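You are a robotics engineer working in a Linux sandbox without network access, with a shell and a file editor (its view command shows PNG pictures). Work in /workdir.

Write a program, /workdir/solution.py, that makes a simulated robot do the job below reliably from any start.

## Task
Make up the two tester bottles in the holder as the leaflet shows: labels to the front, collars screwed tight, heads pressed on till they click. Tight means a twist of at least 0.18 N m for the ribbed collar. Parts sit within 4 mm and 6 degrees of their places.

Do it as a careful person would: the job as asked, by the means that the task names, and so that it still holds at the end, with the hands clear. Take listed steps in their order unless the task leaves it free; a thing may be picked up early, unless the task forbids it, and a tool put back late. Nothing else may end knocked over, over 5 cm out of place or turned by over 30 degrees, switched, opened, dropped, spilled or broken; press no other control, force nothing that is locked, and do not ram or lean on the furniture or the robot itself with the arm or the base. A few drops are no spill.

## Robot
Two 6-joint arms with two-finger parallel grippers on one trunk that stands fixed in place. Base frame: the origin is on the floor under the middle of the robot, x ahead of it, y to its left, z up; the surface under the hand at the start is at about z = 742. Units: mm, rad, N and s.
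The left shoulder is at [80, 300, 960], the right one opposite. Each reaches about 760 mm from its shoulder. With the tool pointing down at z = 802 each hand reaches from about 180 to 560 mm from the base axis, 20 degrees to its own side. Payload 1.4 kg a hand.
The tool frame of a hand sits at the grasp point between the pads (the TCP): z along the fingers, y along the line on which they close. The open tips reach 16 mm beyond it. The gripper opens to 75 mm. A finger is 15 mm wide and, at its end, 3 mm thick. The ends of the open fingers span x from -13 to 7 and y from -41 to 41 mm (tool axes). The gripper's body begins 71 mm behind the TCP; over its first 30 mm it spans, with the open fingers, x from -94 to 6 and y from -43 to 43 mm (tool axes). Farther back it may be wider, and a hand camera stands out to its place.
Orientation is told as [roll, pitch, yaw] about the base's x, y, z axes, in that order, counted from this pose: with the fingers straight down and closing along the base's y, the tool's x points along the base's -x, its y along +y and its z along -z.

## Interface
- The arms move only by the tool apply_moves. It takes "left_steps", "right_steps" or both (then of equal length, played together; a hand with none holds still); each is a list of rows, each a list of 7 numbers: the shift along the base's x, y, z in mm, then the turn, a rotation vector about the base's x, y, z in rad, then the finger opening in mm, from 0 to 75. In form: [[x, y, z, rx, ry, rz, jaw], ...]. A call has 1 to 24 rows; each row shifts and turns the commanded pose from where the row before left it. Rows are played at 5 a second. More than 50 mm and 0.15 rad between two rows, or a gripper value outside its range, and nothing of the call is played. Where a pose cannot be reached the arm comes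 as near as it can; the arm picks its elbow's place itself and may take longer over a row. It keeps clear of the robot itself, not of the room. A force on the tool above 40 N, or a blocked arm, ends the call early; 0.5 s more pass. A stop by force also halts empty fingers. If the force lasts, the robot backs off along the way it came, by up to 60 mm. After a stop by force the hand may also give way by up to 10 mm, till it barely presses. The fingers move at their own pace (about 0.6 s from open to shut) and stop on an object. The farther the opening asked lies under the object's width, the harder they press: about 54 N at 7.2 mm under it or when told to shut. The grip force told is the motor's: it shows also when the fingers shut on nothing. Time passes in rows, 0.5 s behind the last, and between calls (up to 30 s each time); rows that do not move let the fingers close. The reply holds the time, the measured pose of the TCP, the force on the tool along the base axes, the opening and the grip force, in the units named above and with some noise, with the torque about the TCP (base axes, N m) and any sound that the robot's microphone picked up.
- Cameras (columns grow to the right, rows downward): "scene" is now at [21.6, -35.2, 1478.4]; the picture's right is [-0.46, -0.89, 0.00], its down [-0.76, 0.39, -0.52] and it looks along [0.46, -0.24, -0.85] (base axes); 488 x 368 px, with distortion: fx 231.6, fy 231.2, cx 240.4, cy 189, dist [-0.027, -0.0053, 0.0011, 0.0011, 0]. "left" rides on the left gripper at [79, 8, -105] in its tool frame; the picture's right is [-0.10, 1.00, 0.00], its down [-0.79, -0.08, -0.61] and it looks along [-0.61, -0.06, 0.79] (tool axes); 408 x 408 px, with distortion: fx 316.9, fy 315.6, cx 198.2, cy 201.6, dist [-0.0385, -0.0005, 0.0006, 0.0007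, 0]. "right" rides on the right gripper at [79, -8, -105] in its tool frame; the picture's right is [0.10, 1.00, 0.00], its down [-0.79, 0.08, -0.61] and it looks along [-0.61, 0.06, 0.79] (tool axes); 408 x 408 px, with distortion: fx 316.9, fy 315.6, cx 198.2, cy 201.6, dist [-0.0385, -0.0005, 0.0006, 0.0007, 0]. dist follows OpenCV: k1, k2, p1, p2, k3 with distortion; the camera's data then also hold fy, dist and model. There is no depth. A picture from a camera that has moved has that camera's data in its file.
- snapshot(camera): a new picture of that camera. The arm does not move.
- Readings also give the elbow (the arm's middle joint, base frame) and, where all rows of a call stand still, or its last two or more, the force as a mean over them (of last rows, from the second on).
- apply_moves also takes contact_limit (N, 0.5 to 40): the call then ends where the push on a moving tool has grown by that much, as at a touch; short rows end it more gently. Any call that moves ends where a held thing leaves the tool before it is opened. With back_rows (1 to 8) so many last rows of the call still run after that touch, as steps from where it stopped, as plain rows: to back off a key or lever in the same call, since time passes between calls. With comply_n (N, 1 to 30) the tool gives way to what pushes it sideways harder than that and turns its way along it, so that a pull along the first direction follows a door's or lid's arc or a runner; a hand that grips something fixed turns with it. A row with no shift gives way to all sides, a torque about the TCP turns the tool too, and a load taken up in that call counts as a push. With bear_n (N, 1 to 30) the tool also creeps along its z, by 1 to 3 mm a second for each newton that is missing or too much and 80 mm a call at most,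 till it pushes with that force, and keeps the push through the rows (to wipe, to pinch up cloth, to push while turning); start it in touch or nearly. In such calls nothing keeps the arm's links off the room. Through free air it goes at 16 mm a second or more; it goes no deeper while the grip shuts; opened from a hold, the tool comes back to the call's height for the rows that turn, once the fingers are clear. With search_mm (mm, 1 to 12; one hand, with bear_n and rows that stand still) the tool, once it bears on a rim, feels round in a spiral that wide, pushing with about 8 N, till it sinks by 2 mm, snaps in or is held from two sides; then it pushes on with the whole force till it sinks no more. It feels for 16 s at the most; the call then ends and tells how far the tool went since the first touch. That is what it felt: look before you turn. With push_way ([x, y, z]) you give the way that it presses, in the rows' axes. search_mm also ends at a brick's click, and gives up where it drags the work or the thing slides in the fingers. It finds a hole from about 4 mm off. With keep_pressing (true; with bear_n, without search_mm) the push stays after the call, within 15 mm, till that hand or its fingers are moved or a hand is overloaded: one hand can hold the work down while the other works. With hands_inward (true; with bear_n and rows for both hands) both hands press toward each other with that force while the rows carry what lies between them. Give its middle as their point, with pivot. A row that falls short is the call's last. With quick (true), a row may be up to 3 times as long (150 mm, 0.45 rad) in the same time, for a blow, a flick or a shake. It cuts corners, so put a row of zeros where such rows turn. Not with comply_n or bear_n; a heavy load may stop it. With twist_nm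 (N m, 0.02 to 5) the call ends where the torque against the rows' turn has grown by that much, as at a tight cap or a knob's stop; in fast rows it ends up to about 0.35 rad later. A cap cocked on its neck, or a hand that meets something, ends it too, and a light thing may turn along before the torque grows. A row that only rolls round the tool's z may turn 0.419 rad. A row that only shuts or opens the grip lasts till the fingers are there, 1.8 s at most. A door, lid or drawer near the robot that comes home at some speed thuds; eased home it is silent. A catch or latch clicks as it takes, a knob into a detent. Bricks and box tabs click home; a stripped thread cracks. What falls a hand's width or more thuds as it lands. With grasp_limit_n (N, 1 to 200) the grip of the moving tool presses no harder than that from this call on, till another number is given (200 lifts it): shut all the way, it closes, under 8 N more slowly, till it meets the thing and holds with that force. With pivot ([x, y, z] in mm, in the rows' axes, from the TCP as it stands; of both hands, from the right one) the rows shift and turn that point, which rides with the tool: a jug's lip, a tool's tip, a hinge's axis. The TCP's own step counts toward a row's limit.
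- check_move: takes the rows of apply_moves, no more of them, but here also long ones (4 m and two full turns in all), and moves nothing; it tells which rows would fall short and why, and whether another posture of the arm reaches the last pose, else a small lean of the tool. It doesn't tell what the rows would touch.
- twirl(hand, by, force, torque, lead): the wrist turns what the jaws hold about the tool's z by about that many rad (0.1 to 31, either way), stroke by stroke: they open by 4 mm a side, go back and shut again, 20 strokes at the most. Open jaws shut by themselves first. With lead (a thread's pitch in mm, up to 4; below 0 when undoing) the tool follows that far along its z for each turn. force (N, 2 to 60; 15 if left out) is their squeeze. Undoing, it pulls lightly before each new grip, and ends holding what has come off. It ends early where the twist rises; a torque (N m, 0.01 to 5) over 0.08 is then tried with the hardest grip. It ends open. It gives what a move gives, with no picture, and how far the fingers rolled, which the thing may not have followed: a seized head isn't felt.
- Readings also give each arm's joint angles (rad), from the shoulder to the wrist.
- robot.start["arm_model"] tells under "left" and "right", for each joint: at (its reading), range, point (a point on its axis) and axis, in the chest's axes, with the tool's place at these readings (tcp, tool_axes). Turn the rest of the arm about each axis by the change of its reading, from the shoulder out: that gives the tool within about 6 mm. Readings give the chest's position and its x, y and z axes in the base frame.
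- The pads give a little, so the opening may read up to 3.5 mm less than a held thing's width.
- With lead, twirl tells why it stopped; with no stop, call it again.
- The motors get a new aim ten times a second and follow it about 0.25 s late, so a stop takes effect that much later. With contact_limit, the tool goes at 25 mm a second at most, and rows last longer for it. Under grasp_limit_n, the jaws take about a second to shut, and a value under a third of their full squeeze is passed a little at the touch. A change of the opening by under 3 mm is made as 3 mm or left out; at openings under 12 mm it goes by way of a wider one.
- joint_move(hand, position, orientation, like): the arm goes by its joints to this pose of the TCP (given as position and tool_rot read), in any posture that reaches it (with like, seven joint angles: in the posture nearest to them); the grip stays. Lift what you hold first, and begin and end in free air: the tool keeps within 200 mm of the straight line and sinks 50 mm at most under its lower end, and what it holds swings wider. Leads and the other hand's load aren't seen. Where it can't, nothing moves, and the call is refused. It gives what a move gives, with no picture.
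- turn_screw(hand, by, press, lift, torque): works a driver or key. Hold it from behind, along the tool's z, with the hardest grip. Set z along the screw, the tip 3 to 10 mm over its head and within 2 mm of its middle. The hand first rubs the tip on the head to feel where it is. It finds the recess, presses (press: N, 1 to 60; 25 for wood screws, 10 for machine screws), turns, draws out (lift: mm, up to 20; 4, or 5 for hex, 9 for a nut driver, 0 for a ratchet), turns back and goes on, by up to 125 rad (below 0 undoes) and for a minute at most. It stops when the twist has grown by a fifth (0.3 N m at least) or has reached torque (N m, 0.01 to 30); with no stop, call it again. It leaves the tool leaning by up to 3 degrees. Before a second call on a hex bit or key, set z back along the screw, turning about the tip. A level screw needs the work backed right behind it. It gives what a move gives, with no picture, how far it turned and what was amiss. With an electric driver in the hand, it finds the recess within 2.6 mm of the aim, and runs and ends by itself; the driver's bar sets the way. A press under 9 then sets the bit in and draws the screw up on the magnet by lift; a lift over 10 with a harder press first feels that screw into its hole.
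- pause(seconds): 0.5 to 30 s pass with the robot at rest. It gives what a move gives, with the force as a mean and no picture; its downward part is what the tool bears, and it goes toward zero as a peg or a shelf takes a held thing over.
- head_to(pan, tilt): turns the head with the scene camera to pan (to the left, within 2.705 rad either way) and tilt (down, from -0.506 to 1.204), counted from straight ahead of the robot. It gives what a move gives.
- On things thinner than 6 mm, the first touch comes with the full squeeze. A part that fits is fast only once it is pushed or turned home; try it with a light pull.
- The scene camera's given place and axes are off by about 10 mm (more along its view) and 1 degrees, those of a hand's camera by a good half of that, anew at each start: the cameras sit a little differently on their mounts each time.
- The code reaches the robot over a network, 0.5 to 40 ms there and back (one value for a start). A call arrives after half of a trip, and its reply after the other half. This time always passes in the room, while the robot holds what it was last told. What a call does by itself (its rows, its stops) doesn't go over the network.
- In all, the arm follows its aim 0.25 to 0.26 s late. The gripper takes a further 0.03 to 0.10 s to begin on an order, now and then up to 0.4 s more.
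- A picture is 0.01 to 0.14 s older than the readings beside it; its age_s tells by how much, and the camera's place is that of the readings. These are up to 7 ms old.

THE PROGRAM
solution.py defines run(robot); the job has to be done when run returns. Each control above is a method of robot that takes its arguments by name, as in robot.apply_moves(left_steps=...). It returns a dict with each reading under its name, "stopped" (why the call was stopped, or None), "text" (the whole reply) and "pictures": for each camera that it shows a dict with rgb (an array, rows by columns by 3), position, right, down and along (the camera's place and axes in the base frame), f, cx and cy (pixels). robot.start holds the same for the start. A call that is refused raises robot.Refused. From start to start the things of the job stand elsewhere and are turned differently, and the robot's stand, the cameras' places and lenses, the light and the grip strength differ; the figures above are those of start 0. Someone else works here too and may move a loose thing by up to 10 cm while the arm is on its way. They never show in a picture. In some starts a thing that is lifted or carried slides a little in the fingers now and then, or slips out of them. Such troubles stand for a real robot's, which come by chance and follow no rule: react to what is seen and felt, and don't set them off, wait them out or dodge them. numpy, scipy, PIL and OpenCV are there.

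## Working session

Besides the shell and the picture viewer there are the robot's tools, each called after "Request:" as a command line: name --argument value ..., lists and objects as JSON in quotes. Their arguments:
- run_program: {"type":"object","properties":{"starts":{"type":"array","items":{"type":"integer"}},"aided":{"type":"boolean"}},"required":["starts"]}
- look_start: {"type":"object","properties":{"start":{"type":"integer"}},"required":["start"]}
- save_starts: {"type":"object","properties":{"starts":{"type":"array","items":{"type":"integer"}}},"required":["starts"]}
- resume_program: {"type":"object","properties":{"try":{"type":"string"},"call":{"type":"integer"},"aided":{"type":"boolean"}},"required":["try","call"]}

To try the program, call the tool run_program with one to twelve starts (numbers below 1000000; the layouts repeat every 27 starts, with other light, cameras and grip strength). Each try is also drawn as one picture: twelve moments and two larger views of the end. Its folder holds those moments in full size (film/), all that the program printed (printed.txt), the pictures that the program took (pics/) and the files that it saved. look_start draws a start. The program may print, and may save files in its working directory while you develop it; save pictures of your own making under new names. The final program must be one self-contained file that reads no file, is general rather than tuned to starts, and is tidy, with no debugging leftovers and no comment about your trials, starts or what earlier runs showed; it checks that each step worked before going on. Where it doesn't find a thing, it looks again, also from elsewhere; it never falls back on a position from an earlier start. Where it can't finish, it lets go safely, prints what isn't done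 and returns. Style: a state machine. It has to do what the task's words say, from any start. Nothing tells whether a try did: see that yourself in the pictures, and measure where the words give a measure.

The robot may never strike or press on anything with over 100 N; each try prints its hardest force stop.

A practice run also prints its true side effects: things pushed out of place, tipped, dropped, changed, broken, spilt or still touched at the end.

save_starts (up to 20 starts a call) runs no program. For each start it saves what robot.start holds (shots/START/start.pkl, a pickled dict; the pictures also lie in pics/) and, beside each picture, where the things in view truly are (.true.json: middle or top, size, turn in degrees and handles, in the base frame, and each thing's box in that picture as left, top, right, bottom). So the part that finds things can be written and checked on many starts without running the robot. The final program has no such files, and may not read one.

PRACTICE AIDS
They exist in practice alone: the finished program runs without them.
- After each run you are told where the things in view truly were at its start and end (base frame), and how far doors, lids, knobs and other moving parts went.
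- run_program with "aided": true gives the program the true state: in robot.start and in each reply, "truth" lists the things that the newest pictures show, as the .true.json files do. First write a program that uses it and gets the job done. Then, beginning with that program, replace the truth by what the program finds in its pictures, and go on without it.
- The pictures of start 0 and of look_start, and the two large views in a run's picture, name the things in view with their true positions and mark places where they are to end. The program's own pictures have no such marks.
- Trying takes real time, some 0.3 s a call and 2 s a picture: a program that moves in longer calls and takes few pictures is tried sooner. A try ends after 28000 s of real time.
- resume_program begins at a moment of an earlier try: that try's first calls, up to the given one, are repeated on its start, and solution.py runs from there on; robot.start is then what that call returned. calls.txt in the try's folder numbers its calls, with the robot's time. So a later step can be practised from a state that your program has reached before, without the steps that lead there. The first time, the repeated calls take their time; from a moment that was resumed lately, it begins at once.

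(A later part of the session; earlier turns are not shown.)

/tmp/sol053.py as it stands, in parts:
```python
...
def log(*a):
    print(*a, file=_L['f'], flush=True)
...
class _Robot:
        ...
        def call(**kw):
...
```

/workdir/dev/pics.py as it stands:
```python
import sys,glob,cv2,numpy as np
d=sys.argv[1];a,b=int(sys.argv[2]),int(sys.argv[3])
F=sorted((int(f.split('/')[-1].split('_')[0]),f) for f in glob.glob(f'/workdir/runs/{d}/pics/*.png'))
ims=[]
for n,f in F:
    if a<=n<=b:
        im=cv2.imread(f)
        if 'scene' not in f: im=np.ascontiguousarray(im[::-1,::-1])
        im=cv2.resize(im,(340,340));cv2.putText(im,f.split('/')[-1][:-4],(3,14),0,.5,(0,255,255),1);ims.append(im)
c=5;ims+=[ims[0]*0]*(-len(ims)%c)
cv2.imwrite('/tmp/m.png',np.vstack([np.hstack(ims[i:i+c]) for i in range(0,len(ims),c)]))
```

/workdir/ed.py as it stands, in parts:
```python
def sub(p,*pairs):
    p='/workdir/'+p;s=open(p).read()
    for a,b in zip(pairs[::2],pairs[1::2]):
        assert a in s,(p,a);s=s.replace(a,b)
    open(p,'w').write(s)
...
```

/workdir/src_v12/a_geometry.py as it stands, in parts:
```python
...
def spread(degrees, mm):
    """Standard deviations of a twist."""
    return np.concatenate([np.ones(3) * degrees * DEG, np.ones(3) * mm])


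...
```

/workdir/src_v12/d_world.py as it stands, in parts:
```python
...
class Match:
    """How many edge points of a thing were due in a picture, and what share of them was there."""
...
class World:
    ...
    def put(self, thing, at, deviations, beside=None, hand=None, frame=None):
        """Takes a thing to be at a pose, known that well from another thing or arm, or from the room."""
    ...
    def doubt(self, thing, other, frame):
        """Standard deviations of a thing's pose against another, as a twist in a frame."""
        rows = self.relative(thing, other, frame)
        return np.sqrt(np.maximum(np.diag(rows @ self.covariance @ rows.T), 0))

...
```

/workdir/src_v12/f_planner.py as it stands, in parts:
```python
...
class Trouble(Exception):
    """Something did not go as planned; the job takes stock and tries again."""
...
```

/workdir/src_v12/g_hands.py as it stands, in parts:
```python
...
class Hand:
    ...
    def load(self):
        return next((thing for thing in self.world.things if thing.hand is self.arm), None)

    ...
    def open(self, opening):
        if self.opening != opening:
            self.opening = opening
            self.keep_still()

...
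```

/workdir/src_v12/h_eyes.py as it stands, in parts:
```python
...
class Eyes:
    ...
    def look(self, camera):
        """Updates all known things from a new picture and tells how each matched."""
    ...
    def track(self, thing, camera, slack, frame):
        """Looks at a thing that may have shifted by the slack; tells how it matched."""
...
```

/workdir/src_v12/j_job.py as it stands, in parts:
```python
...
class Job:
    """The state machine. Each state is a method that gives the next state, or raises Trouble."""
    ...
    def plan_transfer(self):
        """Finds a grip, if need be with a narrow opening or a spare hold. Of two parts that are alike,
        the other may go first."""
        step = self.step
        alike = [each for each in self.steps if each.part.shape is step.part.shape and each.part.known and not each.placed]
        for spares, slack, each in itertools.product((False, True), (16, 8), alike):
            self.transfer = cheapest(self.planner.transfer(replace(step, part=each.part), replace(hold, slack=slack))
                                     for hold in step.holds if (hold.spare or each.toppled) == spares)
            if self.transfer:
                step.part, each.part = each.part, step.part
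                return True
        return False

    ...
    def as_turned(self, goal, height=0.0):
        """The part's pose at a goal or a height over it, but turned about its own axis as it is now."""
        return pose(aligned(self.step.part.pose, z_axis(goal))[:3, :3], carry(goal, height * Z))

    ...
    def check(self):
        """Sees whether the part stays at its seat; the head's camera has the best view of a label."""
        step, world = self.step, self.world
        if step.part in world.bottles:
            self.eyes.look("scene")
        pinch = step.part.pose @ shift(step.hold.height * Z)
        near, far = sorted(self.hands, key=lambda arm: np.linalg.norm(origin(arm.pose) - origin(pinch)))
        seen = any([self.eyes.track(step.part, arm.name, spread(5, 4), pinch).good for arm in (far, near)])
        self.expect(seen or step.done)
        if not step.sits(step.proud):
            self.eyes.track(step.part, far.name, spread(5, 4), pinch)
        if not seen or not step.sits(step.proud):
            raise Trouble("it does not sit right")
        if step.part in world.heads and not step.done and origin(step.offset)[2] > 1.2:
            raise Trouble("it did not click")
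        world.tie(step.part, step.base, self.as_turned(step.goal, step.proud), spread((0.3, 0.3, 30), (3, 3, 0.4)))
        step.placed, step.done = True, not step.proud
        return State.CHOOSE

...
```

Request:
run_program --starts '[346,347,348,349,350,351,352,353,354,355,356,357]' --aided false

```text
start 346: the program ran to its end; ended at 829 s after 576 calls; force stops 0; side effects: none; picture: runs/076_start346/film.png
truly, at the start (base frame, mm): green bottle middle [564.0, 50.0, 822.0], turned 164.0 degrees; green neck ring middle [482.0, 172.0, 746.0], turned 70.0 degrees; pump middle [500.0, -355.0, 847.0], turned -103.0 degrees; pink bottle middle [587.0, 137.0, 822.0], turned 137.0 degrees; pink neck ring middle [480.0, 114.0, 748.0], turned 163.0 degrees; pump middle [485.0, -423.0, 847.0], turned -103.0 degrees; ribbed collar middle [426.0, -260.0, 751.0], turned -138.0 degrees; pump head middle [389.0, -390.0, 753.0], turned -103.0 degrees; ribbed collar middle [412.0, -344.0, 752.0], turned -103.0 degrees; pump head middle [378.0, -439.0, 753.0], turned -103.0 degrees; bottle holder middle [473.0, -123.0, 760.0], turned -103.0 degrees; pump board middle [446.0, -378.0, 818.0], turned -103.0 degrees; bottle board middle [556.0, 109.0, 738.0], turned -103.0 degrees
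truly, at the end (base frame, mm): green bottle middle [488.0, -76.0, 826.0], turned -103.0 degrees; green neck ring middle [489.0, -76.0, 880.0], turned 75.0 degrees; pump middle [489.0, -75.0, 851.0], turned -68.0 degrees; pink bottle middle [466.0, -173.0, 826.0], turned -103.0 degrees; pink neck ring middle [465.0, -173.0, 880.0], turned 126.0 degrees; pump middle [467.0, -173.0, 851.0], turned -73.0 degrees; ribbed collar middle [466.0, -173.0, 901.0], turned 164.0 degrees; pump head middle [476.0, -73.0, 945.0], turned -102.0 degrees; ribbed collar middle [488.0, -76.0, 901.0], turned -56.0 degrees; pump head middle [454.0, -170.0, 945.0], turned -103.0 degrees; pump board middle [446.0, -378.0, 818.0], turned -103.0 degrees
Both testers are made up.

start 347: the program ran to its end; ended at 806 s after 559 calls; force stops 0; side effects: none; picture: runs/076_start347/film.png
truly, at the start (base frame, mm): green bottle middle [450.0, 308.0, 830.0], turned -84.0 degrees; green neck ring middle [322.0, 435.0, 754.0], turned 70.0 degrees; pump middle [563.0, -79.0, 855.0], turned -77.0 degrees; pink bottle middle [422.0, 446.0, 830.0], turned 119.0 degrees; pink neck ring middle [433.0, 367.0, 756.0], turned 4.0 degrees; pump middle [578.0, -147.0, 855.0], turned -77.0 degrees; ribbed collar middle [468.0, -56.0, 760.0], turned -77.0 degrees; pump head middle [478.0, -159.0, 761.0], turned -77.0 degrees; ribbed collar middle [479.0, -107.0, 760.0], turned -77.0 degrees; pump head middle [489.0, -208.0, 761.0], turned -77.0 degrees; pump board middle [524.0, -124.0, 826.0], turned -77.0 degrees; bottle board middle [405.0, 354.0, 746.0], turned -84.0 degrees; bottle holder middle [439.0, 118.0, 768.0], turned -77.0 degrees; teal t-shirt middle [785.0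, -279.0, 770.0], its own corners (two of the hem, then the upper outer ends) [[850.0, -283.0, 744.0], [803.0, -204.0, 744.0], [767.0, -185.0, 743.0], [846.0, -350.0, 743.0]], the middle of its top edge [683.0, -281.0, 744.0], 20% lying open
truly, at the end (base frame, mm): green bottle middle [432.0, 169.0, 834.0], turned -77.0 degrees; green neck ring middle [431.0, 169.0, 888.0], turned -59.0 degrees; pump middle [433.0, 168.0, 859.0], turned -49.0 degrees; pink bottle middle [454.0, 70.0, 834.0], turned -77.0 degrees; pink neck ring middle [455.0, 70.0, 888.0], turned -47.0 degrees; pump middle [455.0, 71.0, 859.0], turned -50.0 degrees; ribbed collar middle [432.0, 169.0, 909.0], turned -75.0 degrees; pump head middle [420.0, 165.0, 953.0], turned -76.0 degrees; ribbed collar middle [454.0, 70.0, 909.0], turned -89.0 degrees; pump head middle [442.0, 68.0, 954.0], turned -78.0 degrees; bottle board middle [405.0, 354.0, 746.0], turned -84.0 degrees; orange towel middle [568.0, 614.0, 769.0], its own corners [[641.0, 509.0, 744.0], [523.0, 613.0, 746.0], [600.0, 662.0, 780.0], [620.0, 546.0, 785.0]], 17% lying open
Both testers are made up.

start 348: the program ran to its end; ended at 759 s after 548 calls; force stops 0; side effects: none; picture: runs/076_start348/film.png
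truly, at the start (base frame, mm): green bottle middle [496.0, 183.0, 820.0], turned -110.0 degrees; green neck ring middle [453.0, 244.0, 746.0], turned 50.0 degrees; pump middle [582.0, -216.0, 845.0], turned -83.0 degrees; pink bottle middle [545.0, 286.0, 820.0], turned -157.0 degrees; pink neck ring middle [411.0, 186.0, 746.0], turned 27.0 degrees; pump middle [591.0, -285.0, 845.0], turned -83.0 degrees; ribbed collar middle [489.0, -184.0, 750.0], turned -83.0 degrees; pump head middle [490.0, -287.0, 751.0], turned -83.0 degrees; ribbed collar middle [496.0, -236.0, 750.0], turned -83.0 degrees; pump head middle [496.0, -337.0, 751.0], turned -83.0 degrees; bottle board middle [475.0, 243.0, 736.0], turned -110.0 degrees
truly, at the end (base frame, mm): green bottle middle [475.0, 42.0, 824.0], turned -83.0 degrees; green neck ring middle [475.0, 41.0, 878.0], turned 7.0 degrees; pump middle [476.0, 42.0, 849.0], turned -50.0 degrees; pink bottle middle [488.0, -57.0, 824.0], turned -83.0 degrees; pink neck ring middle [487.0, -57.0, 878.0], turned 11.0 degrees; pump middle [488.0, -57.0, 849.0], turned -53.0 degrees; ribbed collar middle [475.0, 42.0, 899.0], turned -110.0 degrees; pump head middle [463.0, 41.0, 943.0], turned -84.0 degrees; ribbed collar middle [488.0, -57.0, 899.0], turned -17.0 degrees; pump head middle [475.0, -58.0, 943.0], turned -82.0 degrees
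Both testers are made up.

start 349: the program ran to its end; ended at 757 s after 533 calls; force stops 0; side effects: none; picture: runs/076_start349/film.png
truly, at the start (base frame, mm): green bottle middle [534.0, 226.0, 825.0], turned 3.0 degrees; green neck ring middle [501.0, 359.0, 751.0], turned 104.0 degrees; pump middle [594.0, -184.0, 850.0], turned -89.0 degrees; pink bottle middle [560.0, 326.0, 825.0], turned -96.0 degrees; pink neck ring middle [454.0, 242.0, 751.0], turned 26.0 degrees; pump middle [595.0, -254.0, 850.0], turned -89.0 degrees; ribbed collar middle [505.0, -142.0, 755.0], turned -89.0 degrees; pump head middle [494.0, -244.0, 756.0], turned -89.0 degrees; ribbed collar middle [506.0, -194.0, 755.0], turned -89.0 degrees; pump head middle [494.0, -294.0, 756.0], turned -89.0 degrees; bottle board middle [514.0, 281.0, 741.0], turned -96.0 degrees
truly, at the end (base frame, mm): green bottle middle [517.0, 85.0, 829.0], turned -89.0 degrees; green neck ring middle [516.0, 86.0, 883.0], turned 72.0 degrees; pump middle [517.0, 86.0, 854.0], turned -63.0 degrees; pink bottle middle [518.0, -14.0, 829.0], turned -89.0 degrees; pink neck ring middle [517.0, -13.0, 883.0], turned -17.0 degrees; pump middle [519.0, -15.0, 854.0], turned -61.0 degrees; ribbed collar middle [518.0, -14.0, 904.0], turned -93.0 degrees; pump head middle [504.0, 86.0, 949.0], turned -90.0 degrees; ribbed collar middle [517.0, 85.0, 904.0], turned -128.0 degrees; pump head middle [506.0, -15.0, 949.0], turned -90.0 degrees
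Both testers are made up.

start 350: the program ran to its end; ended at 995 s after 691 calls; force stops 0; side effects: none; picture: runs/076_start350/film.png
truly, at the start (base frame, mm): green bottle middle [552.0, 47.0, 826.0], turned -104.0 degrees; green neck ring middle [444.0, 165.0, 749.0], turned 83.0 degrees; pump middle [459.0, -357.0, 851.0], turned -104.0 degrees; pink bottle middle [581.0, 157.0, 826.0], turned -33.0 degrees; pink neck ring middle [458.0, 94.0, 752.0], turned -171.0 degrees; pump middle [442.0, -425.0, 851.0], turned -104.0 degrees; ribbed collar middle [369.0, -274.0, 756.0], turned 1.0 degrees; pump head middle [346.0, -390.0, 757.0], turned -104.0 degrees; ribbed collar middle [371.0, -345.0, 756.0], turned -104.0 degrees; pump head middle [333.0, -460.0, 757.0], turned 61.0 degrees; pump board middle [404.0, -380.0, 822.0], turned -104.0 degrees; bottle holder middle [437.0, -125.0, 764.0], turned -104.0 degrees; bottle board middle [525.0, 105.0, 742.0], turned -104.0 degrees
truly, at the end (base frame, mm): green bottle middle [478.0, 88.0, 774.0], turned 173.0 degrees; green neck ring middle [420.0, 98.0, 773.0], turned 80.0 degrees; pump middle [454.0, 92.0, 774.0], turned 80.0 degrees; pink bottle middle [429.0, -174.0, 830.0], turned -104.0 degrees; pink neck ring middle [427.0, -174.0, 884.0], turned 148.0 degrees; pump middle [430.0, -174.0, 855.0], turned -65.0 degrees; ribbed collar middle [404.0, 101.0, 774.0], turned 80.0 degrees; pump head middle [346.0, 152.0, 747.0], turned -171.0 degrees; ribbed collar middle [429.0, -174.0, 905.0], turned -16.0 degrees; pump head middle [417.0, -172.0, 949.0], turned -102.0 degrees; pump board middle [404.0, -380.0, 822.0], turned -104.0 degrees; teal t-shirt middle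 [566.0, -636.0, 766.0], its own corners (two of the hem, then the upper outer ends) [[623.0, -669.0, 740.0], [616.0, -577.0, 740.0], [594.0, -544.0, 740.0], [589.0, -726.0, 740.0]], the middle of its top edge [475.0, -591.0, 740.0], 20% lying open
head for the green bottle: it does not sit right
head for the pink bottle: it has come down beside the stem's tip
head for the pink bottle: it has come down beside the stem's tip
Not done: head for the green bottle

start 351: the program ran to its end; ended at 820 s after 564 calls; force stops 0; side effects: none; picture: runs/076_start351/film.png
truly, at the start (base frame, mm): green bottle middle [530.0, -23.0, 827.0], turned 27.0 degrees; green neck ring middle [397.0, 76.0, 749.0], turned -99.0 degrees; pump middle [417.0, -440.0, 851.0], turned -104.0 degrees; pink bottle middle [531.0, 63.0, 827.0], turned -104.0 degrees; pink neck ring middle [371.0, -28.0, 749.0], turned 112.0 degrees; pump middle [400.0, -508.0, 851.0], turned -104.0 degrees; ribbed collar middle [342.0, -377.0, 757.0], turned -104.0 degrees; pump head middle [305.0, -473.0, 758.0], turned -104.0 degrees; ribbed collar middle [329.0, -428.0, 757.0], turned -104.0 degrees; pump head middle [293.0, -522.0, 758.0], turned -104.0 degrees; pump board middle [362.0, -462.0, 823.0], turned -104.0 degrees; bottle board middle [480.0, 23.0, 743.0], turned -104.0 degrees
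truly, at the end (base frame, mm): green bottle middle [410.0, -160.0, 831.0], turned -104.0 degrees; green neck ring middle [409.0, -160.0, 885.0], turned -87.0 degrees; pump middle [411.0, -160.0, 855.0], turned -52.0 degrees; pink bottle middle [386.0, -257.0, 831.0], turned -104.0 degrees; pink neck ring middle [385.0, -257.0, 885.0], turned 98.0 degrees; pump middle [386.0, -257.0, 855.0], turned -65.0 degrees; ribbed collar middle [410.0, -160.0, 906.0], turned -57.0 degrees; pump head middle [398.0, -157.0, 950.0], turned -104.0 degrees; ribbed collar middle [386.0, -257.0, 906.0], turned -44.0 degrees; pump head middle [373.0, -254.0, 949.0], turned -104.0 degrees; pump board middle [362.0, -462.0, 823.0], turned -104.0 degrees; bottle holder middle [393.0, -207.0, 765.0], turned -104.0 degrees; teal t-shirt middle [526.0, -718.0, 766.0], its own corners (two of the hem, then the upper outer ends) [[583.0, -750.0, 740.0], [576.0, -658.0, 740.0], [553.0, -625.0, 740.0], [550.0, -808.0, 740.0]], the middle of its top edge [435.0, -673.0, 740.0], 20% lying open
Both testers are made up.

start 352: the program ran to its end; ended at 729 s after 519 calls; force stops 0; side effects: none; picture: runs/076_start352/film.png
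truly, at the start (base frame, mm): green bottle middle [578.0, 166.0, 828.0], turned -107.0 degrees; green neck ring middle [472.0, 256.0, 751.0], turned -87.0 degrees; pump middle [498.0, -234.0, 852.0], turned -102.0 degrees; pink bottle middle [608.0, 261.0, 828.0], turned -107.0 degrees; pink neck ring middle [524.0, 217.0, 754.0], turned 19.0 degrees; pump middle [483.0, -303.0, 852.0], turned -102.0 degrees; ribbed collar middle [426.0, -142.0, 756.0], turned -21.0 degrees; pump head middle [387.0, -271.0, 759.0], turned -102.0 degrees; ribbed collar middle [410.0, -225.0, 758.0], turned -102.0 degrees; pump head middle [376.0, -320.0, 759.0], turned -102.0 degrees; pump board middle [443.0, -259.0, 824.0], turned -102.0 degrees
truly, at the end (base frame, mm): green bottle middle [482.0, 45.0, 832.0], turned -102.0 degrees; green neck ring middle [481.0, 46.0, 886.0], turned -100.0 degrees; pump middle [482.0, 46.0, 856.0], turned -75.0 degrees; pink bottle middle [461.0, -53.0, 832.0], turned -102.0 degrees; pink neck ring middle [460.0, -53.0, 886.0], turned -35.0 degrees; pump middle [461.0, -53.0, 856.0], turned -67.0 degrees; ribbed collar middle [482.0, 45.0, 907.0], turned -79.0 degrees; pump head middle [469.0, 49.0, 951.0], turned -103.0 degrees; ribbed collar middle [461.0, -53.0, 907.0], turned -85.0 degrees; pump head middle [448.0, -50.0, 951.0], turned -101.0 degrees; pump board middle [444.0, -259.0, 824.0], turned -102.0 degrees
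Both testers are made up.

start 353: the program ran to its end; ended at 902 s after 619 calls; force stops 0; side effects: none; picture: runs/076_start353/film.png
truly, at the start (base frame, mm): green bottle middle [524.0, 74.0, 823.0], turned -97.0 degrees; green neck ring middle [427.0, 152.0, 749.0], turned -75.0 degrees; pump middle [465.0, -324.0, 848.0], turned -100.0 degrees; pink bottle middle [558.0, 203.0, 823.0], turned -174.0 degrees; pink neck ring middle [410.0, 77.0, 749.0], turned -163.0 degrees; pump middle [453.0, -393.0, 848.0], turned -100.0 degrees; ribbed collar middle [386.0, -266.0, 753.0], turned -100.0 degrees; pump head middle [375.0, -382.0, 752.0], turned 78.0 degrees; ribbed collar middle [377.0, -318.0, 753.0], turned -100.0 degrees; pump head middle [346.0, -414.0, 754.0], turned -100.0 degrees; pump board middle [412.0, -350.0, 819.0], turned -100.0 degrees; bottle holder middle [427.0, -94.0, 761.0], turned -100.0 degrees; bottle board middle [490.0, 129.0, 739.0], turned -97.0 degrees
truly, at the end (base frame, mm): green bottle middle [440.0, -45.0, 827.0], turned -101.0 degrees; green neck ring middle [439.0, -46.0, 881.0], turned -101.0 degrees; pump middle [441.0, -45.0, 852.0], turned -70.0 degrees; pink bottle middle [423.0, -144.0, 827.0], turned -101.0 degrees; pink neck ring middle [422.0, -143.0, 881.0], turned 153.0 degrees; pump middle [424.0, -143.0, 852.0], turned -82.0 degrees; ribbed collar middle [423.0, -144.0, 902.0], turned -81.0 degrees; pump head middle [411.0, -141.0, 946.0], turned -100.0 degrees; ribbed collar middle [440.0, -45.0, 902.0], turned -139.0 degrees; pump head middle [428.0, -43.0, 946.0], turned -100.0 degrees; pump board middle [412.0, -350.0, 819.0], turned -100.0 degrees
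head for the pink bottle: it is not where it was
Both testers are made up.

start 354: the program ran to its end; ended at 779 s after 556 calls; force stops 0; side effects: none; picture: runs/076_start354/film.png
truly, at the start (base frame, mm): green bottle middle [513.0, 99.0, 818.0], turned -90.0 degrees; green neck ring middle [457.0, 159.0, 744.0], turned 156.0 degrees; pump middle [523.0, -308.0, 843.0], turned -90.0 degrees; pink bottle middle [513.0, 199.0, 818.0], turned -90.0 degrees; pink neck ring middle [415.0, 93.0, 744.0], turned -1.0 degrees; pump middle [522.0, -378.0, 843.0], turned -90.0 degrees; ribbed collar middle [435.0, -264.0, 748.0], turned -90.0 degrees; pump head middle [422.0, -366.0, 749.0], turned -90.0 degrees; ribbed collar middle [435.0, -316.0, 748.0], turned -90.0 degrees; pump head middle [421.0, -416.0, 749.0], turned -90.0 degrees; bottle board middle [473.0, 149.0, 734.0], turned -90.0 degrees; pump board middle [475.0, -343.0, 814.0], turned -90.0 degrees
truly, at the end (base frame, mm): green bottle middle [446.0, -33.0, 822.0], turned -89.0 degrees; green neck ring middle [445.0, -34.0, 876.0], turned 132.0 degrees; pump middle [447.0, -33.0, 847.0], turned -58.0 degrees; pink bottle middle [449.0, -134.0, 822.0], turned -89.0 degrees; pink neck ring middle [448.0, -133.0, 876.0], turned -26.0 degrees; pump middle [449.0, -134.0, 847.0], turned -49.0 degrees; ribbed collar middle [449.0, -134.0, 897.0], turned -79.0 degrees; pump head middle [436.0, -134.0, 941.0], turned -89.0 degrees; ribbed collar middle [446.0, -33.0, 897.0], turned -47.0 degrees; pump head middle [434.0, -33.0, 941.0], turned -89.0 degrees; pump board middle [475.0, -343.0, 814.0], turned -90.0 degrees
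Both testers are made up.

start 355: the program ran to its end; ended at 814 s after 566 calls; force stops 0; side effects: none; picture: runs/076_start355/film.png
truly, at the start (base frame, mm): green bottle middle [517.0, 232.0, 821.0], turned -98.0 degrees; green neck ring middle [593.0, 375.0, 739.0], turned -10.0 degrees; pump middle [508.0, -159.0, 846.0], turned -92.0 degrees; pink bottle middle [504.0, 359.0, 821.0], turned -87.0 degrees; pink neck ring middle [447.0, 383.0, 747.0], turned -13.0 degrees; pump middle [505.0, -229.0, 846.0], turned -92.0 degrees; ribbed collar middle [441.0, -89.0, 751.0], turned -141.0 degrees; pump head middle [405.0, -215.0, 752.0], turned -92.0 degrees; ribbed collar middle [419.0, -165.0, 751.0], turned -92.0 degrees; pump head middle [403.0, -265.0, 752.0], turned -92.0 degrees; bottle holder middle [438.0, 63.0, 759.0], turned -92.0 degrees; bottle board middle [467.0, 307.0, 737.0], turned -87.0 degrees; pump board middle [458.0, -193.0, 817.0], turned -92.0 degrees
truly, at the end (base frame, mm): green bottle middle [445.0, 113.0, 825.0], turned -92.0 degrees; green neck ring middle [445.0, 113.0, 879.0], turned -41.0 degrees; pump middle [445.0, 113.0, 850.0], turned -61.0 degrees; pink bottle middle [441.0, 13.0, 825.0], turned -92.0 degrees; pink neck ring middle [440.0, 14.0, 879.0], turned -78.0 degrees; pump middle [441.0, 13.0, 850.0], turned -62.0 degrees; ribbed collar middle [445.0, 113.0, 900.0], turned -124.0 degrees; pump head middle [432.0, 113.0, 944.0], turned -91.0 degrees; ribbed collar middle [441.0, 13.0, 900.0], turned -86.0 degrees; pump head middle [428.0, 14.0, 944.0], turned -92.0 degrees; bottle board middle [467.0, 307.0, 737.0], turned -87.0 degrees
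pink bottle for the holder: it is not where it was
Both testers are made up.

start 356: the program ran to its end; ended at 768 s after 557 calls; force stops 0; side effects: none; picture: runs/076_start356/film.png
truly, at the start (base frame, mm): green bottle middle [518.0, 7.0, 830.0], turned -99.0 degrees; green neck ring middle [589.0, 35.0, 748.0], turned 28.0 degrees; pump middle [464.0, -405.0, 855.0], turned -99.0 degrees; pink bottle middle [533.0, 106.0, 830.0], turned -99.0 degrees; pink neck ring middle [405.0, 110.0, 753.0], turned 148.0 degrees; ribbed collar middle [383.0, -349.0, 760.0], turned -99.0 degrees; pump head middle [355.0, -448.0, 761.0], turned -99.0 degrees; ribbed collar middle [376.0, -400.0, 760.0], turned -99.0 degrees; pump head middle [348.0, -497.0, 761.0], turned -99.0 degrees; pump board middle [411.0, -432.0, 826.0], turned -99.0 degrees; bottle holder middle [420.0, -175.0, 768.0], turned -99.0 degrees; bottle board middle [486.0, 62.0, 746.0], turned -99.0 degrees
truly, at the end (base frame, mm): green bottle middle [432.0, -127.0, 834.0], turned -99.0 degrees; green neck ring middle [431.0, -127.0, 888.0], turned 12.0 degrees; pump middle [432.0, -127.0, 859.0], turned -64.0 degrees; pink bottle middle [417.0, -226.0, 834.0], turned -99.0 degrees; pink neck ring middle [416.0, -226.0, 888.0], turned 146.0 degrees; pump middle [417.0, -226.0, 859.0], turned -59.0 degrees; ribbed collar middle [432.0, -127.0, 909.0], turned -56.0 degrees; pump head middle [420.0, -124.0, 953.0], turned -99.0 degrees; ribbed collar middle [417.0, -226.0, 909.0], turned -39.0 degrees; pump head middle [404.0, -224.0, 953.0], turned -99.0 degrees; pump board middle [411.0, -432.0, 826.0], turned -99.0 degrees
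Both testers are made up.

start 357: the program ran to its end; ended at 756 s after 536 calls; force stops 0; side effects: none; picture: runs/076_start357/film.png
truly, at the start (base frame, mm): green bottle middle [579.0, 113.0, 837.0], turned -106.0 degrees; green neck ring middle [489.0, 258.0, 761.0], turned 74.0 degrees; pump middle [502.0, -283.0, 861.0], turned -104.0 degrees; pink bottle middle [606.0, 209.0, 837.0], turned -106.0 degrees; pink neck ring middle [546.0, 184.0, 763.0], turned -108.0 degrees; pump middle [485.0, -351.0, 861.0], turned -104.0 degrees; ribbed collar middle [415.0, -222.0, 767.0], turned 71.0 degrees; pump head middle [390.0, -317.0, 768.0], turned -104.0 degrees; ribbed collar middle [414.0, -271.0, 767.0], turned -104.0 degrees; pump head middle [378.0, -365.0, 768.0], turned -104.0 degrees; bottle board middle [554.0, 172.0, 753.0], turned -106.0 degrees; pump board middle [447.0, -306.0, 833.0], turned -104.0 degrees; teal t-shirt middle [610.0, -562.0, 776.0], its own corners (two of the hem, then the upper outer ends) [[667.0, -594.0, 750.0], [660.0, -503.0, 750.0], [637.0, -469.0, 750.0], [633.0, -652.0, 750.0]], the middle of its top edge [518.0, -517.0, 750.0], 20% lying open; bottle holder middle [479.0, -51.0, 775.0], turned -104.0 degrees; orange towel middle [817.0, 334.0, 775.0], its own corners [[834.0, 207.0, 750.0], [776.0, 353.0, 752.0], [867.0, 363.0, 786.0], [833.0, 250.0, 791.0]], 17% lying open
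truly, at the end (base frame, mm): green bottle middle [495.0, -4.0, 841.0], turned -104.0 degrees; green neck ring middle [495.0, -5.0, 895.0], turned 78.0 degrees; pump middle [496.0, -4.0, 865.0], turned -70.0 degrees; pink bottle middle [471.0, -100.0, 841.0], turned -104.0 degrees; pink neck ring middle [471.0, -99.0, 895.0], turned -140.0 degrees; pump middle [472.0, -100.0, 865.0], turned -70.0 degrees; ribbed collar middle [495.0, -4.0, 916.0], turned 72.0 degrees; pump head middle [483.0, 0.0, 960.0], turned -105.0 degrees; ribbed collar middle [472.0, -100.0, 916.0], turned -141.0 degrees; pump head middle [460.0, -97.0, 960.0], turned -105.0 degrees; pump board middle [447.0, -306.0, 833.0], turned -104.0 degrees
Both testers are made up.
```

```bash
cd /workdir; python3 - <<'E'
import glob,json
F=sorted((int(f.split('/')[-1].split('_')[0]),f) for f in glob.glob('runs/076_start350/pics/*.json'))
print(len(F))
for n,f in F:
    if n>560: j=json.load(open(f)); print(n,f.split('_')[-1][0],[round(x) for x in j.get('position')],end='; ')
E
echo; sed -n 520,691p runs/076_start350/calls.txt | sed 's/ s apply_moves/m/; s/ s snapshot/S/' | tr '\n' ';'
```

```text
277
561 r [299, -190, 1010]; 562 l [334, 68, 981]; 567 r [302, -201, 1001]; 568 l [334, 68, 981]; 573 r [303, -202, 1001]; 574 l [334, 68, 981]; 579 r [303, -203, 1001]; 580 l [334, 68, 981]; 585 r [304, -203, 1001]; 586 l [334, 68, 981]; 588 r [305, -203, 998]; 589 l [334, 68, 981]; 595 s [32, 0, 1480]; 598 l [327, 58, 980]; 599 r [303, -204, 1012]; 600 l [327, 58, 980]; 602 r [303, -204, 1012]; 603 l [327, 58, 980]; 608 r [306, -202, 1002]; 609 l [327, 58, 980]; 614 r [304, -202, 1002]; 615 l [327, 58, 980]; 620 r [303, -202, 1002]; 621 l [327, 58, 980]; 626 r [302, -202, 1003]; 627 l [327, 58, 980]; 629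 r [303, -201, 1001]; 630 l [327, 58, 980]; 638 l [470, 394, 1002]; 639 r [302, 63, 827]; 640 l [470, 394, 1002]; 642 r [297, 61, 804]; 643 l [470, 394, 1002]; 647 r [279, 43, 839]; 648 s [32, 0, 1480]; 653 l [214, 196, 999]; 655 l [320, 338, 925]; 657 l [151, 119, 922]; 659 l [224, 242, 955]; 663 r [214, -400, 883]; 665 r [219, -403, 856]; 670 r [222, -407, 837]; 673 s [32, 0, 1480]; 677 l [184, -31, 945]; 678 r [285, -424, 862]; 679 l [184, -31, 945]; 681 r [283, -425, 835]; 682 l [184, -31, 945]; 686 r [285, -433, 872]; 687 s [32, 0, 1480]; 691 r [150, -401, 1002]; 693 r [159, -204, 960]; 695 r [150, -450, 924]; 697 r [168, -319, 987]; 700 r [224, -185, 852]; 702 r [227, -194, 826]; 704 r [229, -200, 808]; 707 s [32, 0, 1480]; 710 l [326, 64, 979]; 711 r [308, -192, 1031]; 712 l [326, 64, 980]; 714 r [307, -193, 1031]; 715 l [326, 64, 980]; 718 r [309, -198, 1021]; 719 l [326, 64, 980]; 721 r [309, -198, 1016]; 722 l [326, 64, 980]; 730 l [326, 64, 980]; 731 r [296, -202, 1050]; 
520 742.0S;521 743.5m;522 743.5S;523 743.8S;524 747.9m;525 748.8m;526 749.7m;527 750.6m;528 750.7S;529 751.0S;530 752.4m;531 753.3m;532 754.2m;533 755.2m;534 755.2S;535 755.6S;536 757.1m;537 758.0m;538 758.9m;539 759.9m;540 759.9S;541 760.2S;542 761.5m;543 762.5m;544 763.4m;545 764.3m;546 764.3S;547 764.7S;548 766.5m;549 766.5S;550 766.9S;551 768.2m;552 769.1m;553 770.5m;554 775.0m;555 775.0S;556 776.6m;557 781.2m;558 781.2S;559 782.0S;560 782.4S;561 784.3m;562 784.3S;563 784.7S;564 788.6m;565 789.6m;566 790.5m;567 791.4m;568 791.4S;569 791.8S;570 793.2m;571 794.1m;572 795.0m;573 795.9m;574 795.9S;575 796.3S;576 797.7m;577 798.6m;578 799.5m;579 800.4m;580 800.4S;581 800.8S;582 802.2m;583 803.1m;584 804.0m;585 804.9m;586 804.9S;587 805.3S;588 806.9m;589 806.9S;590 807.2S;591 808.6m;592 809.5m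;593 810.9m;594 815.6m;595 820.5m;596 826.2m;597 826.2S;598 826.5S;599 826.7S;600 828.6m;601 828.6S;602 828.9S;603 830.5m;604 831.7m;605 833.2m;606 833.2S;607 833.3S;608 839.1m;609 839.8m;610 840.7m;611 844.6m;612 844.6S;613 849.0m;614 849.0S;615 852.9m;616 852.9S;617 855.2m;618 855.2S;619 878.3m;620 880.7m;621 880.7S;622 883.4m;623 883.4S;624 884.8m;625 885.7m;626 886.6m;627 887.6m;628 887.6S;629 889.6m;630 890.9m;631 890.9S;632 896.7m;633 898.0m;634 903.2m;635 903.2S;636 903.4S;637 903.6S;638 905.6m;639 905.6S;640 905.8S;641 907.1m;642 908.7m;643 910.2m;644 910.2S;645 910.5S;646 915.9m;647 918.5m;648 919.6m;649 919.6S;650 924.7m;651 924.7S;652 928.7m;653 928.7S;654 931.2m;655 931.2S;656 946.9m;657 950.0m;658 950.0S;659 952.7m;660 952.7S;661 954.1m;662 954.1S;663 956.3m;664 957.7m;665 957.7S;666 962.6m;667 967.2m;668 967.2S;669 967.8S;670 968.2S;671 969.8m;672 969.8S;673 970.1S;674 974.2m;675 975.1m;676 975.1S;677 975.6S;678 977.2m;679 977.2S;680 977.7S;681 979.1m;682 980.1m;683 981.2m;684 982.3m;685 983.6m;686 984.8m;687 986.3m;688 986.3S;689 986.8S;690 991.8m;691 994.7m;
```

View /workdir/runs/076_start350/film.png

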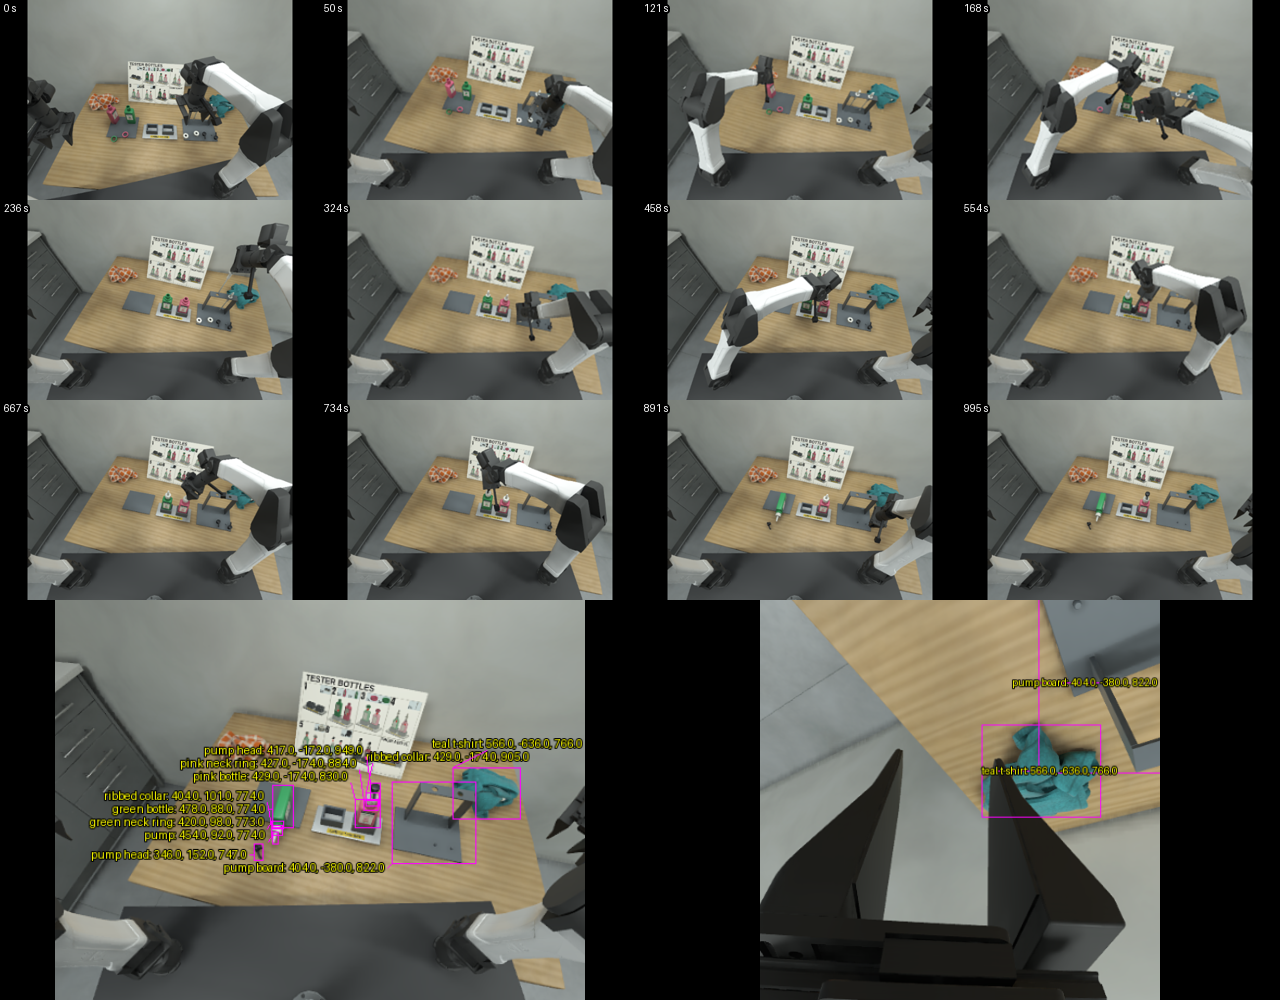

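```bash
cd /workdir; python3 dev/pics.py 076_start350 518 562
```

```text
(no output)
```

View /tmp/m.png

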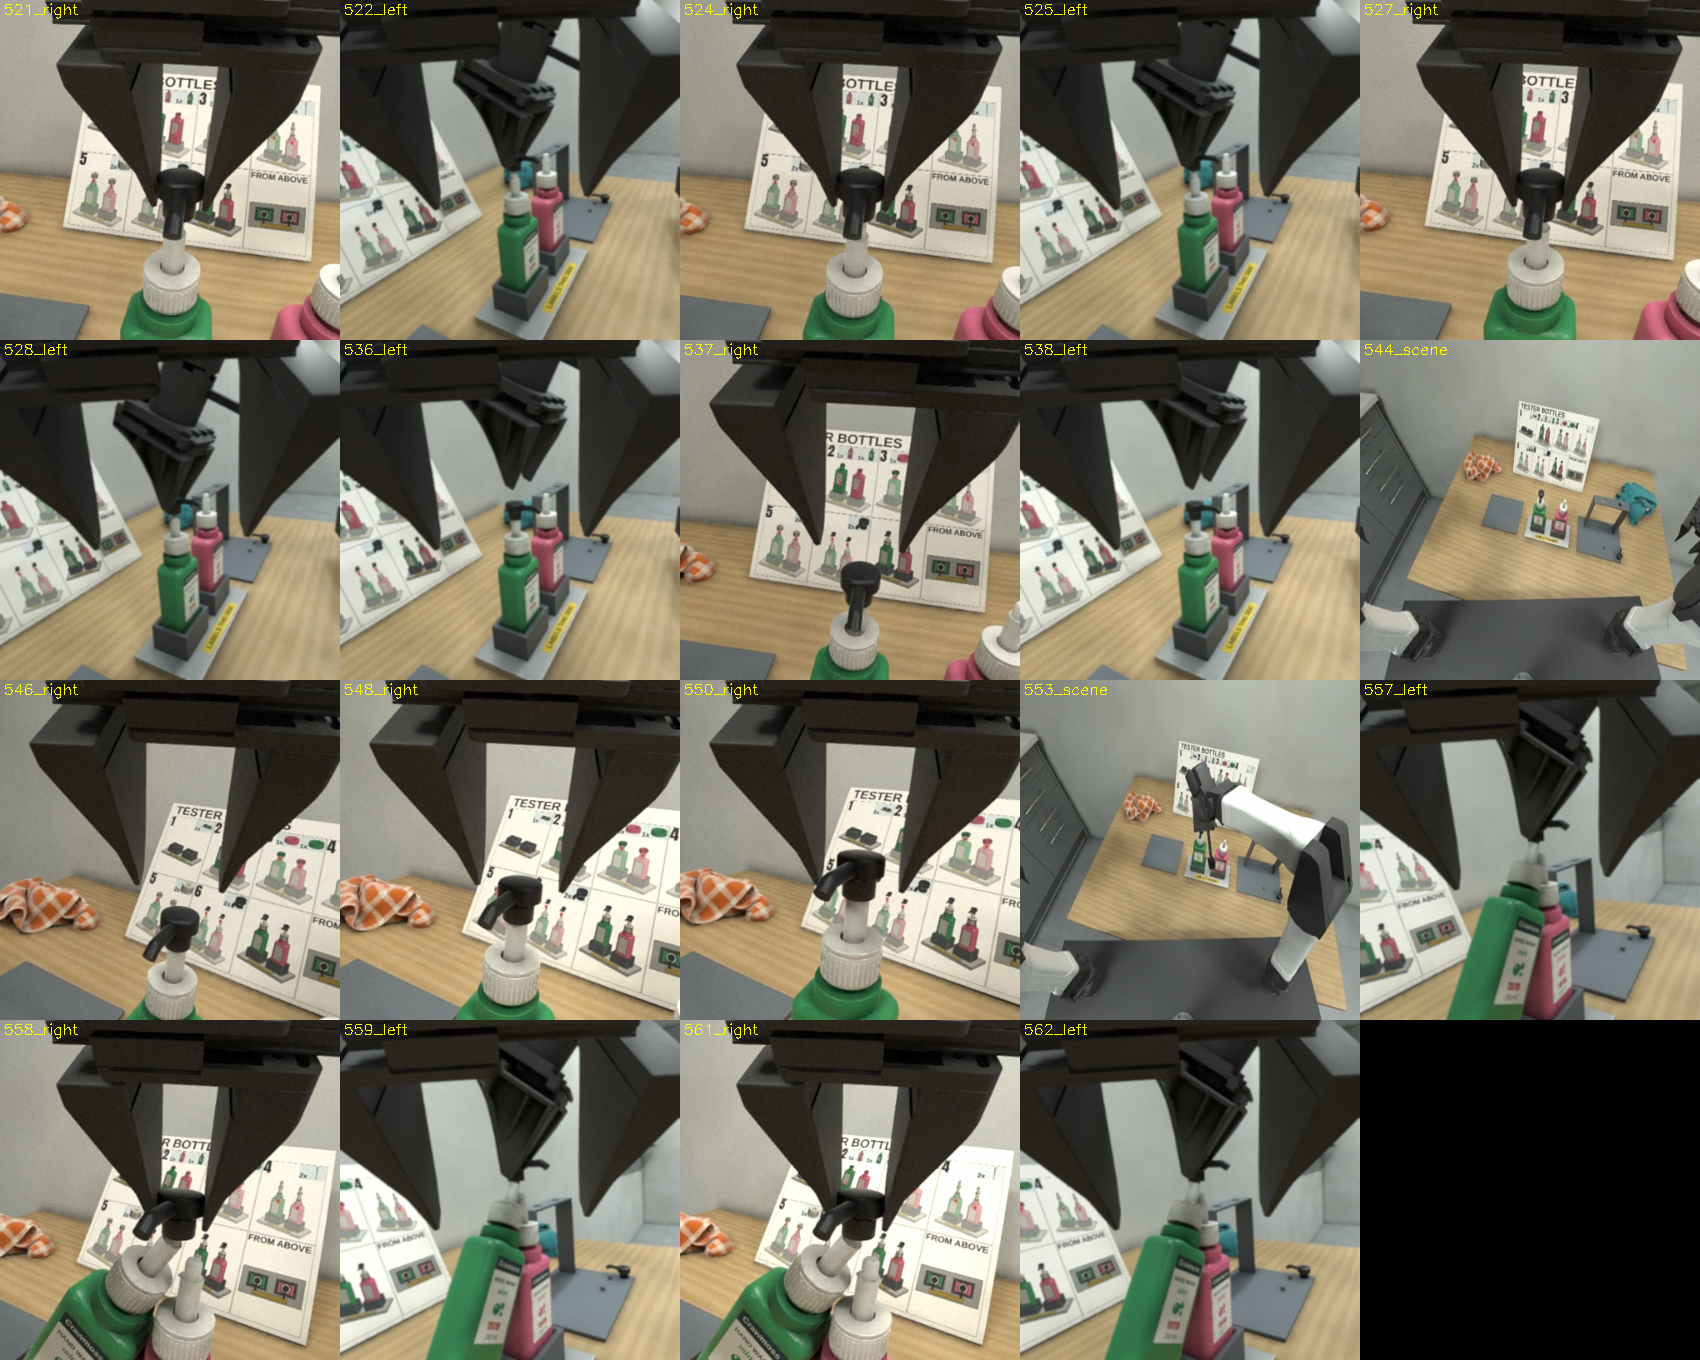

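```bash
cd /workdir; grep -n "def put" -A22 src/d_world.py; grep -n "def stands_loose" -A8 src/d_world.py;  grep -n "def stack_on" -A8 src/d_world.py; grep -n "def tie" -A14 src/d_world.py; grep -n "def spread" -A5 src/*.py; PYTHONPATH=. python3 - <<'E'
from ed import *
sub('src/j_job.py','''        alike = [each for each in self.steps if each.part.shape is step.part.shape and each.part.known and not each.placed]
''','''        alike = [each for each in self.steps if each.part.shape is step.part.shape and each.part.known and not each.done]
''','''        """Sees whether the part stays at its seat; the head's camera has the best view of a label."""
        step, world = self.step, self.world
        if step.part in world.bottles:
            self.eyes.look("scene")
''','''        """Sees whether the part stays at its seat; the scene camera has the best view of a label. Of a head that has
        clicked only the heading is in doubt."""
        step, world, slack = self.step, self.world, spread(5, 4)
        if step.part in world.bottles:
            self.eyes.look("scene")
        if step.done:
            slack = spread((0.3, 0.3, 3), 0.5)
            world.put(step.part, self.as_turned(step.goal), slack, step.base, frame=step.goal)
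''','self.eyes.track(step.part, arm.name, spread(5, 4), pinch)','self.eyes.track(step.part, arm.name, slack, pinch)',
'self.eyes.track(step.part, far.name, spread(5, 4), pinch)','self.eyes.track(step.part, far.name, slack, pinch)')
E
grep -n "head's camera" src/*.py
```

```text
200:    def put(self, thing, at, deviations, beside=None, hand=None, frame=None):
201-        """Takes a thing to be at a pose, known that well from another thing or arm, or from the room."""
202-        follows = beside.jacobian() if beside else np.zeros((6, len(self.state)))
203-        change = np.eye(len(self.state))
204-        change[thing.slot] = adjoint(inverse(at)) @ (follows - hand.jacobian() if hand else follows)
205-        self.covariance = change @ self.covariance @ change.T
206-        self.state[thing.slot] = 0
207-        thing.nominal, thing.hand, thing.known = inverse(hand.pose) @ at if hand else at, hand, True
208-        self.loosen(thing, deviations, frame)
209-
210-    def lose(self, thing, near=None):
211-        """Takes a thing to be missing; its pose only tells where to begin the search."""
212-        self.put(thing, thing.pose if near is None else near, spread(0, 0))
213-        thing.known = False
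214-
215-    def room_behind(self, spots):
216-        """How far spots lie in front of the backdrop."""
217-        return BACKDROP.corners[:, 0].min() - (spots - origin(self.holder.pose)[:2]) @ self.holder.pose[:2, 0] * self.holder.known
218-
219-    def on_bench(self, spots):
220-        """Whether spots lie on the clear part of the bench, between the robot and the leaflet."""
221-        return (spots[..., 0] > BENCH_FRONT) & (self.room_behind(spots) > 20)
222-
235:    def stands_loose(self, thing):
236-        """Whether a thing rests on the table or on a board, and not in a seat or a hand."""
237-        return not thing.hand and carry(thing.pose, thing.shape.corners)[:, 2].min() < origin(self.table.pose)[2] + BOARD_TOP + 2
238-
239-    def is_sunk(self, thing):
240-        """Whether a thing's pose is impossible because it lies well inside a fixture."""
241-        centres, radii = carry(thing.pose, thing.shape.balls[:, :3]), thing.shape.balls[:, 3]
242-        return any(fixture.known and np.any(fixture.shape.distance(carry(inverse(fixture.pose), centres)) < radii - 6)
243-                   for fixture in self.floor_heights)
169:    def stack_on(self, base):
170-        """A base with the parts that stand in line with it."""
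171-        return [thing for thing in self.things if thing.known and not thing.hand
172-                and np.linalg.norm((origin(thing.pose) - origin(base.pose))[:2]) < 15]
173-
174-    def remember(self):
175-        return self.state.copy(), self.covariance.copy(), [(t.nominal, t.hand, t.known) for t in self.things]
176-
177-    def recall(self, memory):
276:    def tie(self, thing, other, at, deviations, frame=None):
277-        """Uses the knowledge that another thing keeps this one so near to a pose."""
278-        frame = at if frame is None else frame
279-        rows = self.relative(thing, other, frame)
280-        error = to_twist(inverse(frame) @ at @ inverse(thing.pose) @ frame)
281-        gain = self.covariance @ rows.T @ np.linalg.inv(rows @ self.covariance @ rows.T + np.diag(deviations ** 2))
282-        self.state = self.state + gain @ error
283-        self.covariance = self.covariance - gain @ rows @ self.covariance
284-
285-    def attend(self, picture):
286-        """Takes an arm to stand as it did for a picture of its camera."""
287-        arm = self.arms.get(picture.camera)
288-        if arm:
289-            arm.move_to(picture.read_pose @ inverse(arm.read_mount))
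290-        return picture
src/a_geometry.py:118:def spread(degrees, mm):
src/a_geometry.py-119-    """Standard deviations of a twist."""
src/a_geometry.py-120-    return np.concatenate([np.ones(3) * degrees * DEG, np.ones(3) * mm])
src/a_geometry.py-121-
src/a_geometry.py-122-
src/a_geometry.py-123-# ---------------------------------------------------------------------------------- kinematics
src/j_job.py:94:        """Clears the view and finds the large things with the head's camera, or else with the raised hands."""
src/j_job.py:190:        """Where to look: at the last place, where the head's camera makes the part out, and round about."""
```

```bash
cd /workdir; sed -i "s/with the head's camera/with the scene camera/; s/where the head's camera makes/where the scene camera makes/" src/j_job.py
cat > dev/e34.py <<'E'
# false alarms, at most one kind a step
import random
_R=random.Random(os.urandom(8)); _plan={}
def _kind(job):
    i=next((i for i,s in enumerate(job.steps) if s is job.step),None)
    if i is None: return [None]
    if i not in _plan:
        k=['sits','unseen','carry',None,None] if i<6 else ['sits','unseen','carry','tbad','tloose'] if i<8 else ['sits','unseen','perch','perch','deaf','carry']
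        _plan[i]=[_R.choice(k)]
    return _plan[i]
def _take(job,*kinds):
    k=_kind(job)
    if k[0] in kinds:
        x=k[0]; k[0]=None; log('## inject',x); print('##',x,end=' '); return x
def _patched(cls,name,f,call):
    o=getattr(cls,name); setattr(cls,name,f(o))
    try: return call()
    finally: setattr(cls,name,o)
def _blind(o):
    def g(*a): o(*a); return Match(100,0.0)
    return g
_ck,_ca,_ti,_pe,_pr=Job.check,Job.carry,Job.tighten,Job.perch,Job.press
def _check(j):
    k=_take(j,'sits','unseen')
    if k=='sits': return _patched(Step,'sits',lambda o:lambda *a:False,lambda:_ck(j))
    if k=='unseen': return _patched(Eyes,'track',_blind,lambda:_ck(j))
    return _ck(j)
def _carry(j):
    r=_ca(j)
    if _take(j,'carry'): j.step.setbacks|=1; raise Trouble('false alarm')
    return r
def _tighten(j):
    k=_take(j,'tbad','tloose')
    if k=='tbad': return _patched(Eyes,'track',_blind,lambda:_ti(j))
    if k=='tloose': return _patched(Step,'sits',lambda o:lambda *a:False,lambda:_ti(j))
    return _ti(j)
def _perch(j):
    r=_pe(j)
    if _take(j,'perch'): raise Trouble('false alarm')
    return r
def _deaf(o):
    def g(*a): o(*a); return False
    return g
def _press(j):
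    return _patched(Hand,'press',_deaf,lambda:_pr(j)) if _take(j,'deaf') else _pr(j)
Job.check,Job.carry,Job.tighten,Job.perch,Job.press=_check,_carry,_tighten,_perch,_press
E
grep -n "class Match" -B1 -A18 src/*.py; ./mk.sh dev/e34.py
```

```text
src/d_world.py-117-@dataclass
src/d_world.py:118:class Match:
src/d_world.py-119-    """How many edge points of a thing were due in a picture, and what share of them was there."""
src/d_world.py-120-    due: int = 0
src/d_world.py-121-    share: float = 0.0
src/d_world.py-122-
src/d_world.py-123-    @property
src/d_world.py-124-    def sure(self):
src/d_world.py-125-        return self.due >= 15 and self.share >= 0.66
src/d_world.py-126-
src/d_world.py-127-    @property
src/d_world.py-128-    def good(self):
src/d_world.py-129-        return self.due >= 10 and self.share >= 0.55
src/d_world.py-130-
src/d_world.py-131-    @property
src/d_world.py-132-    def bad(self):
src/d_world.py-133-        return self.due >= 10 and self.share < 0.4
src/d_world.py-134-
src/d_world.py-135-
src/d_world.py-136-class World:
```

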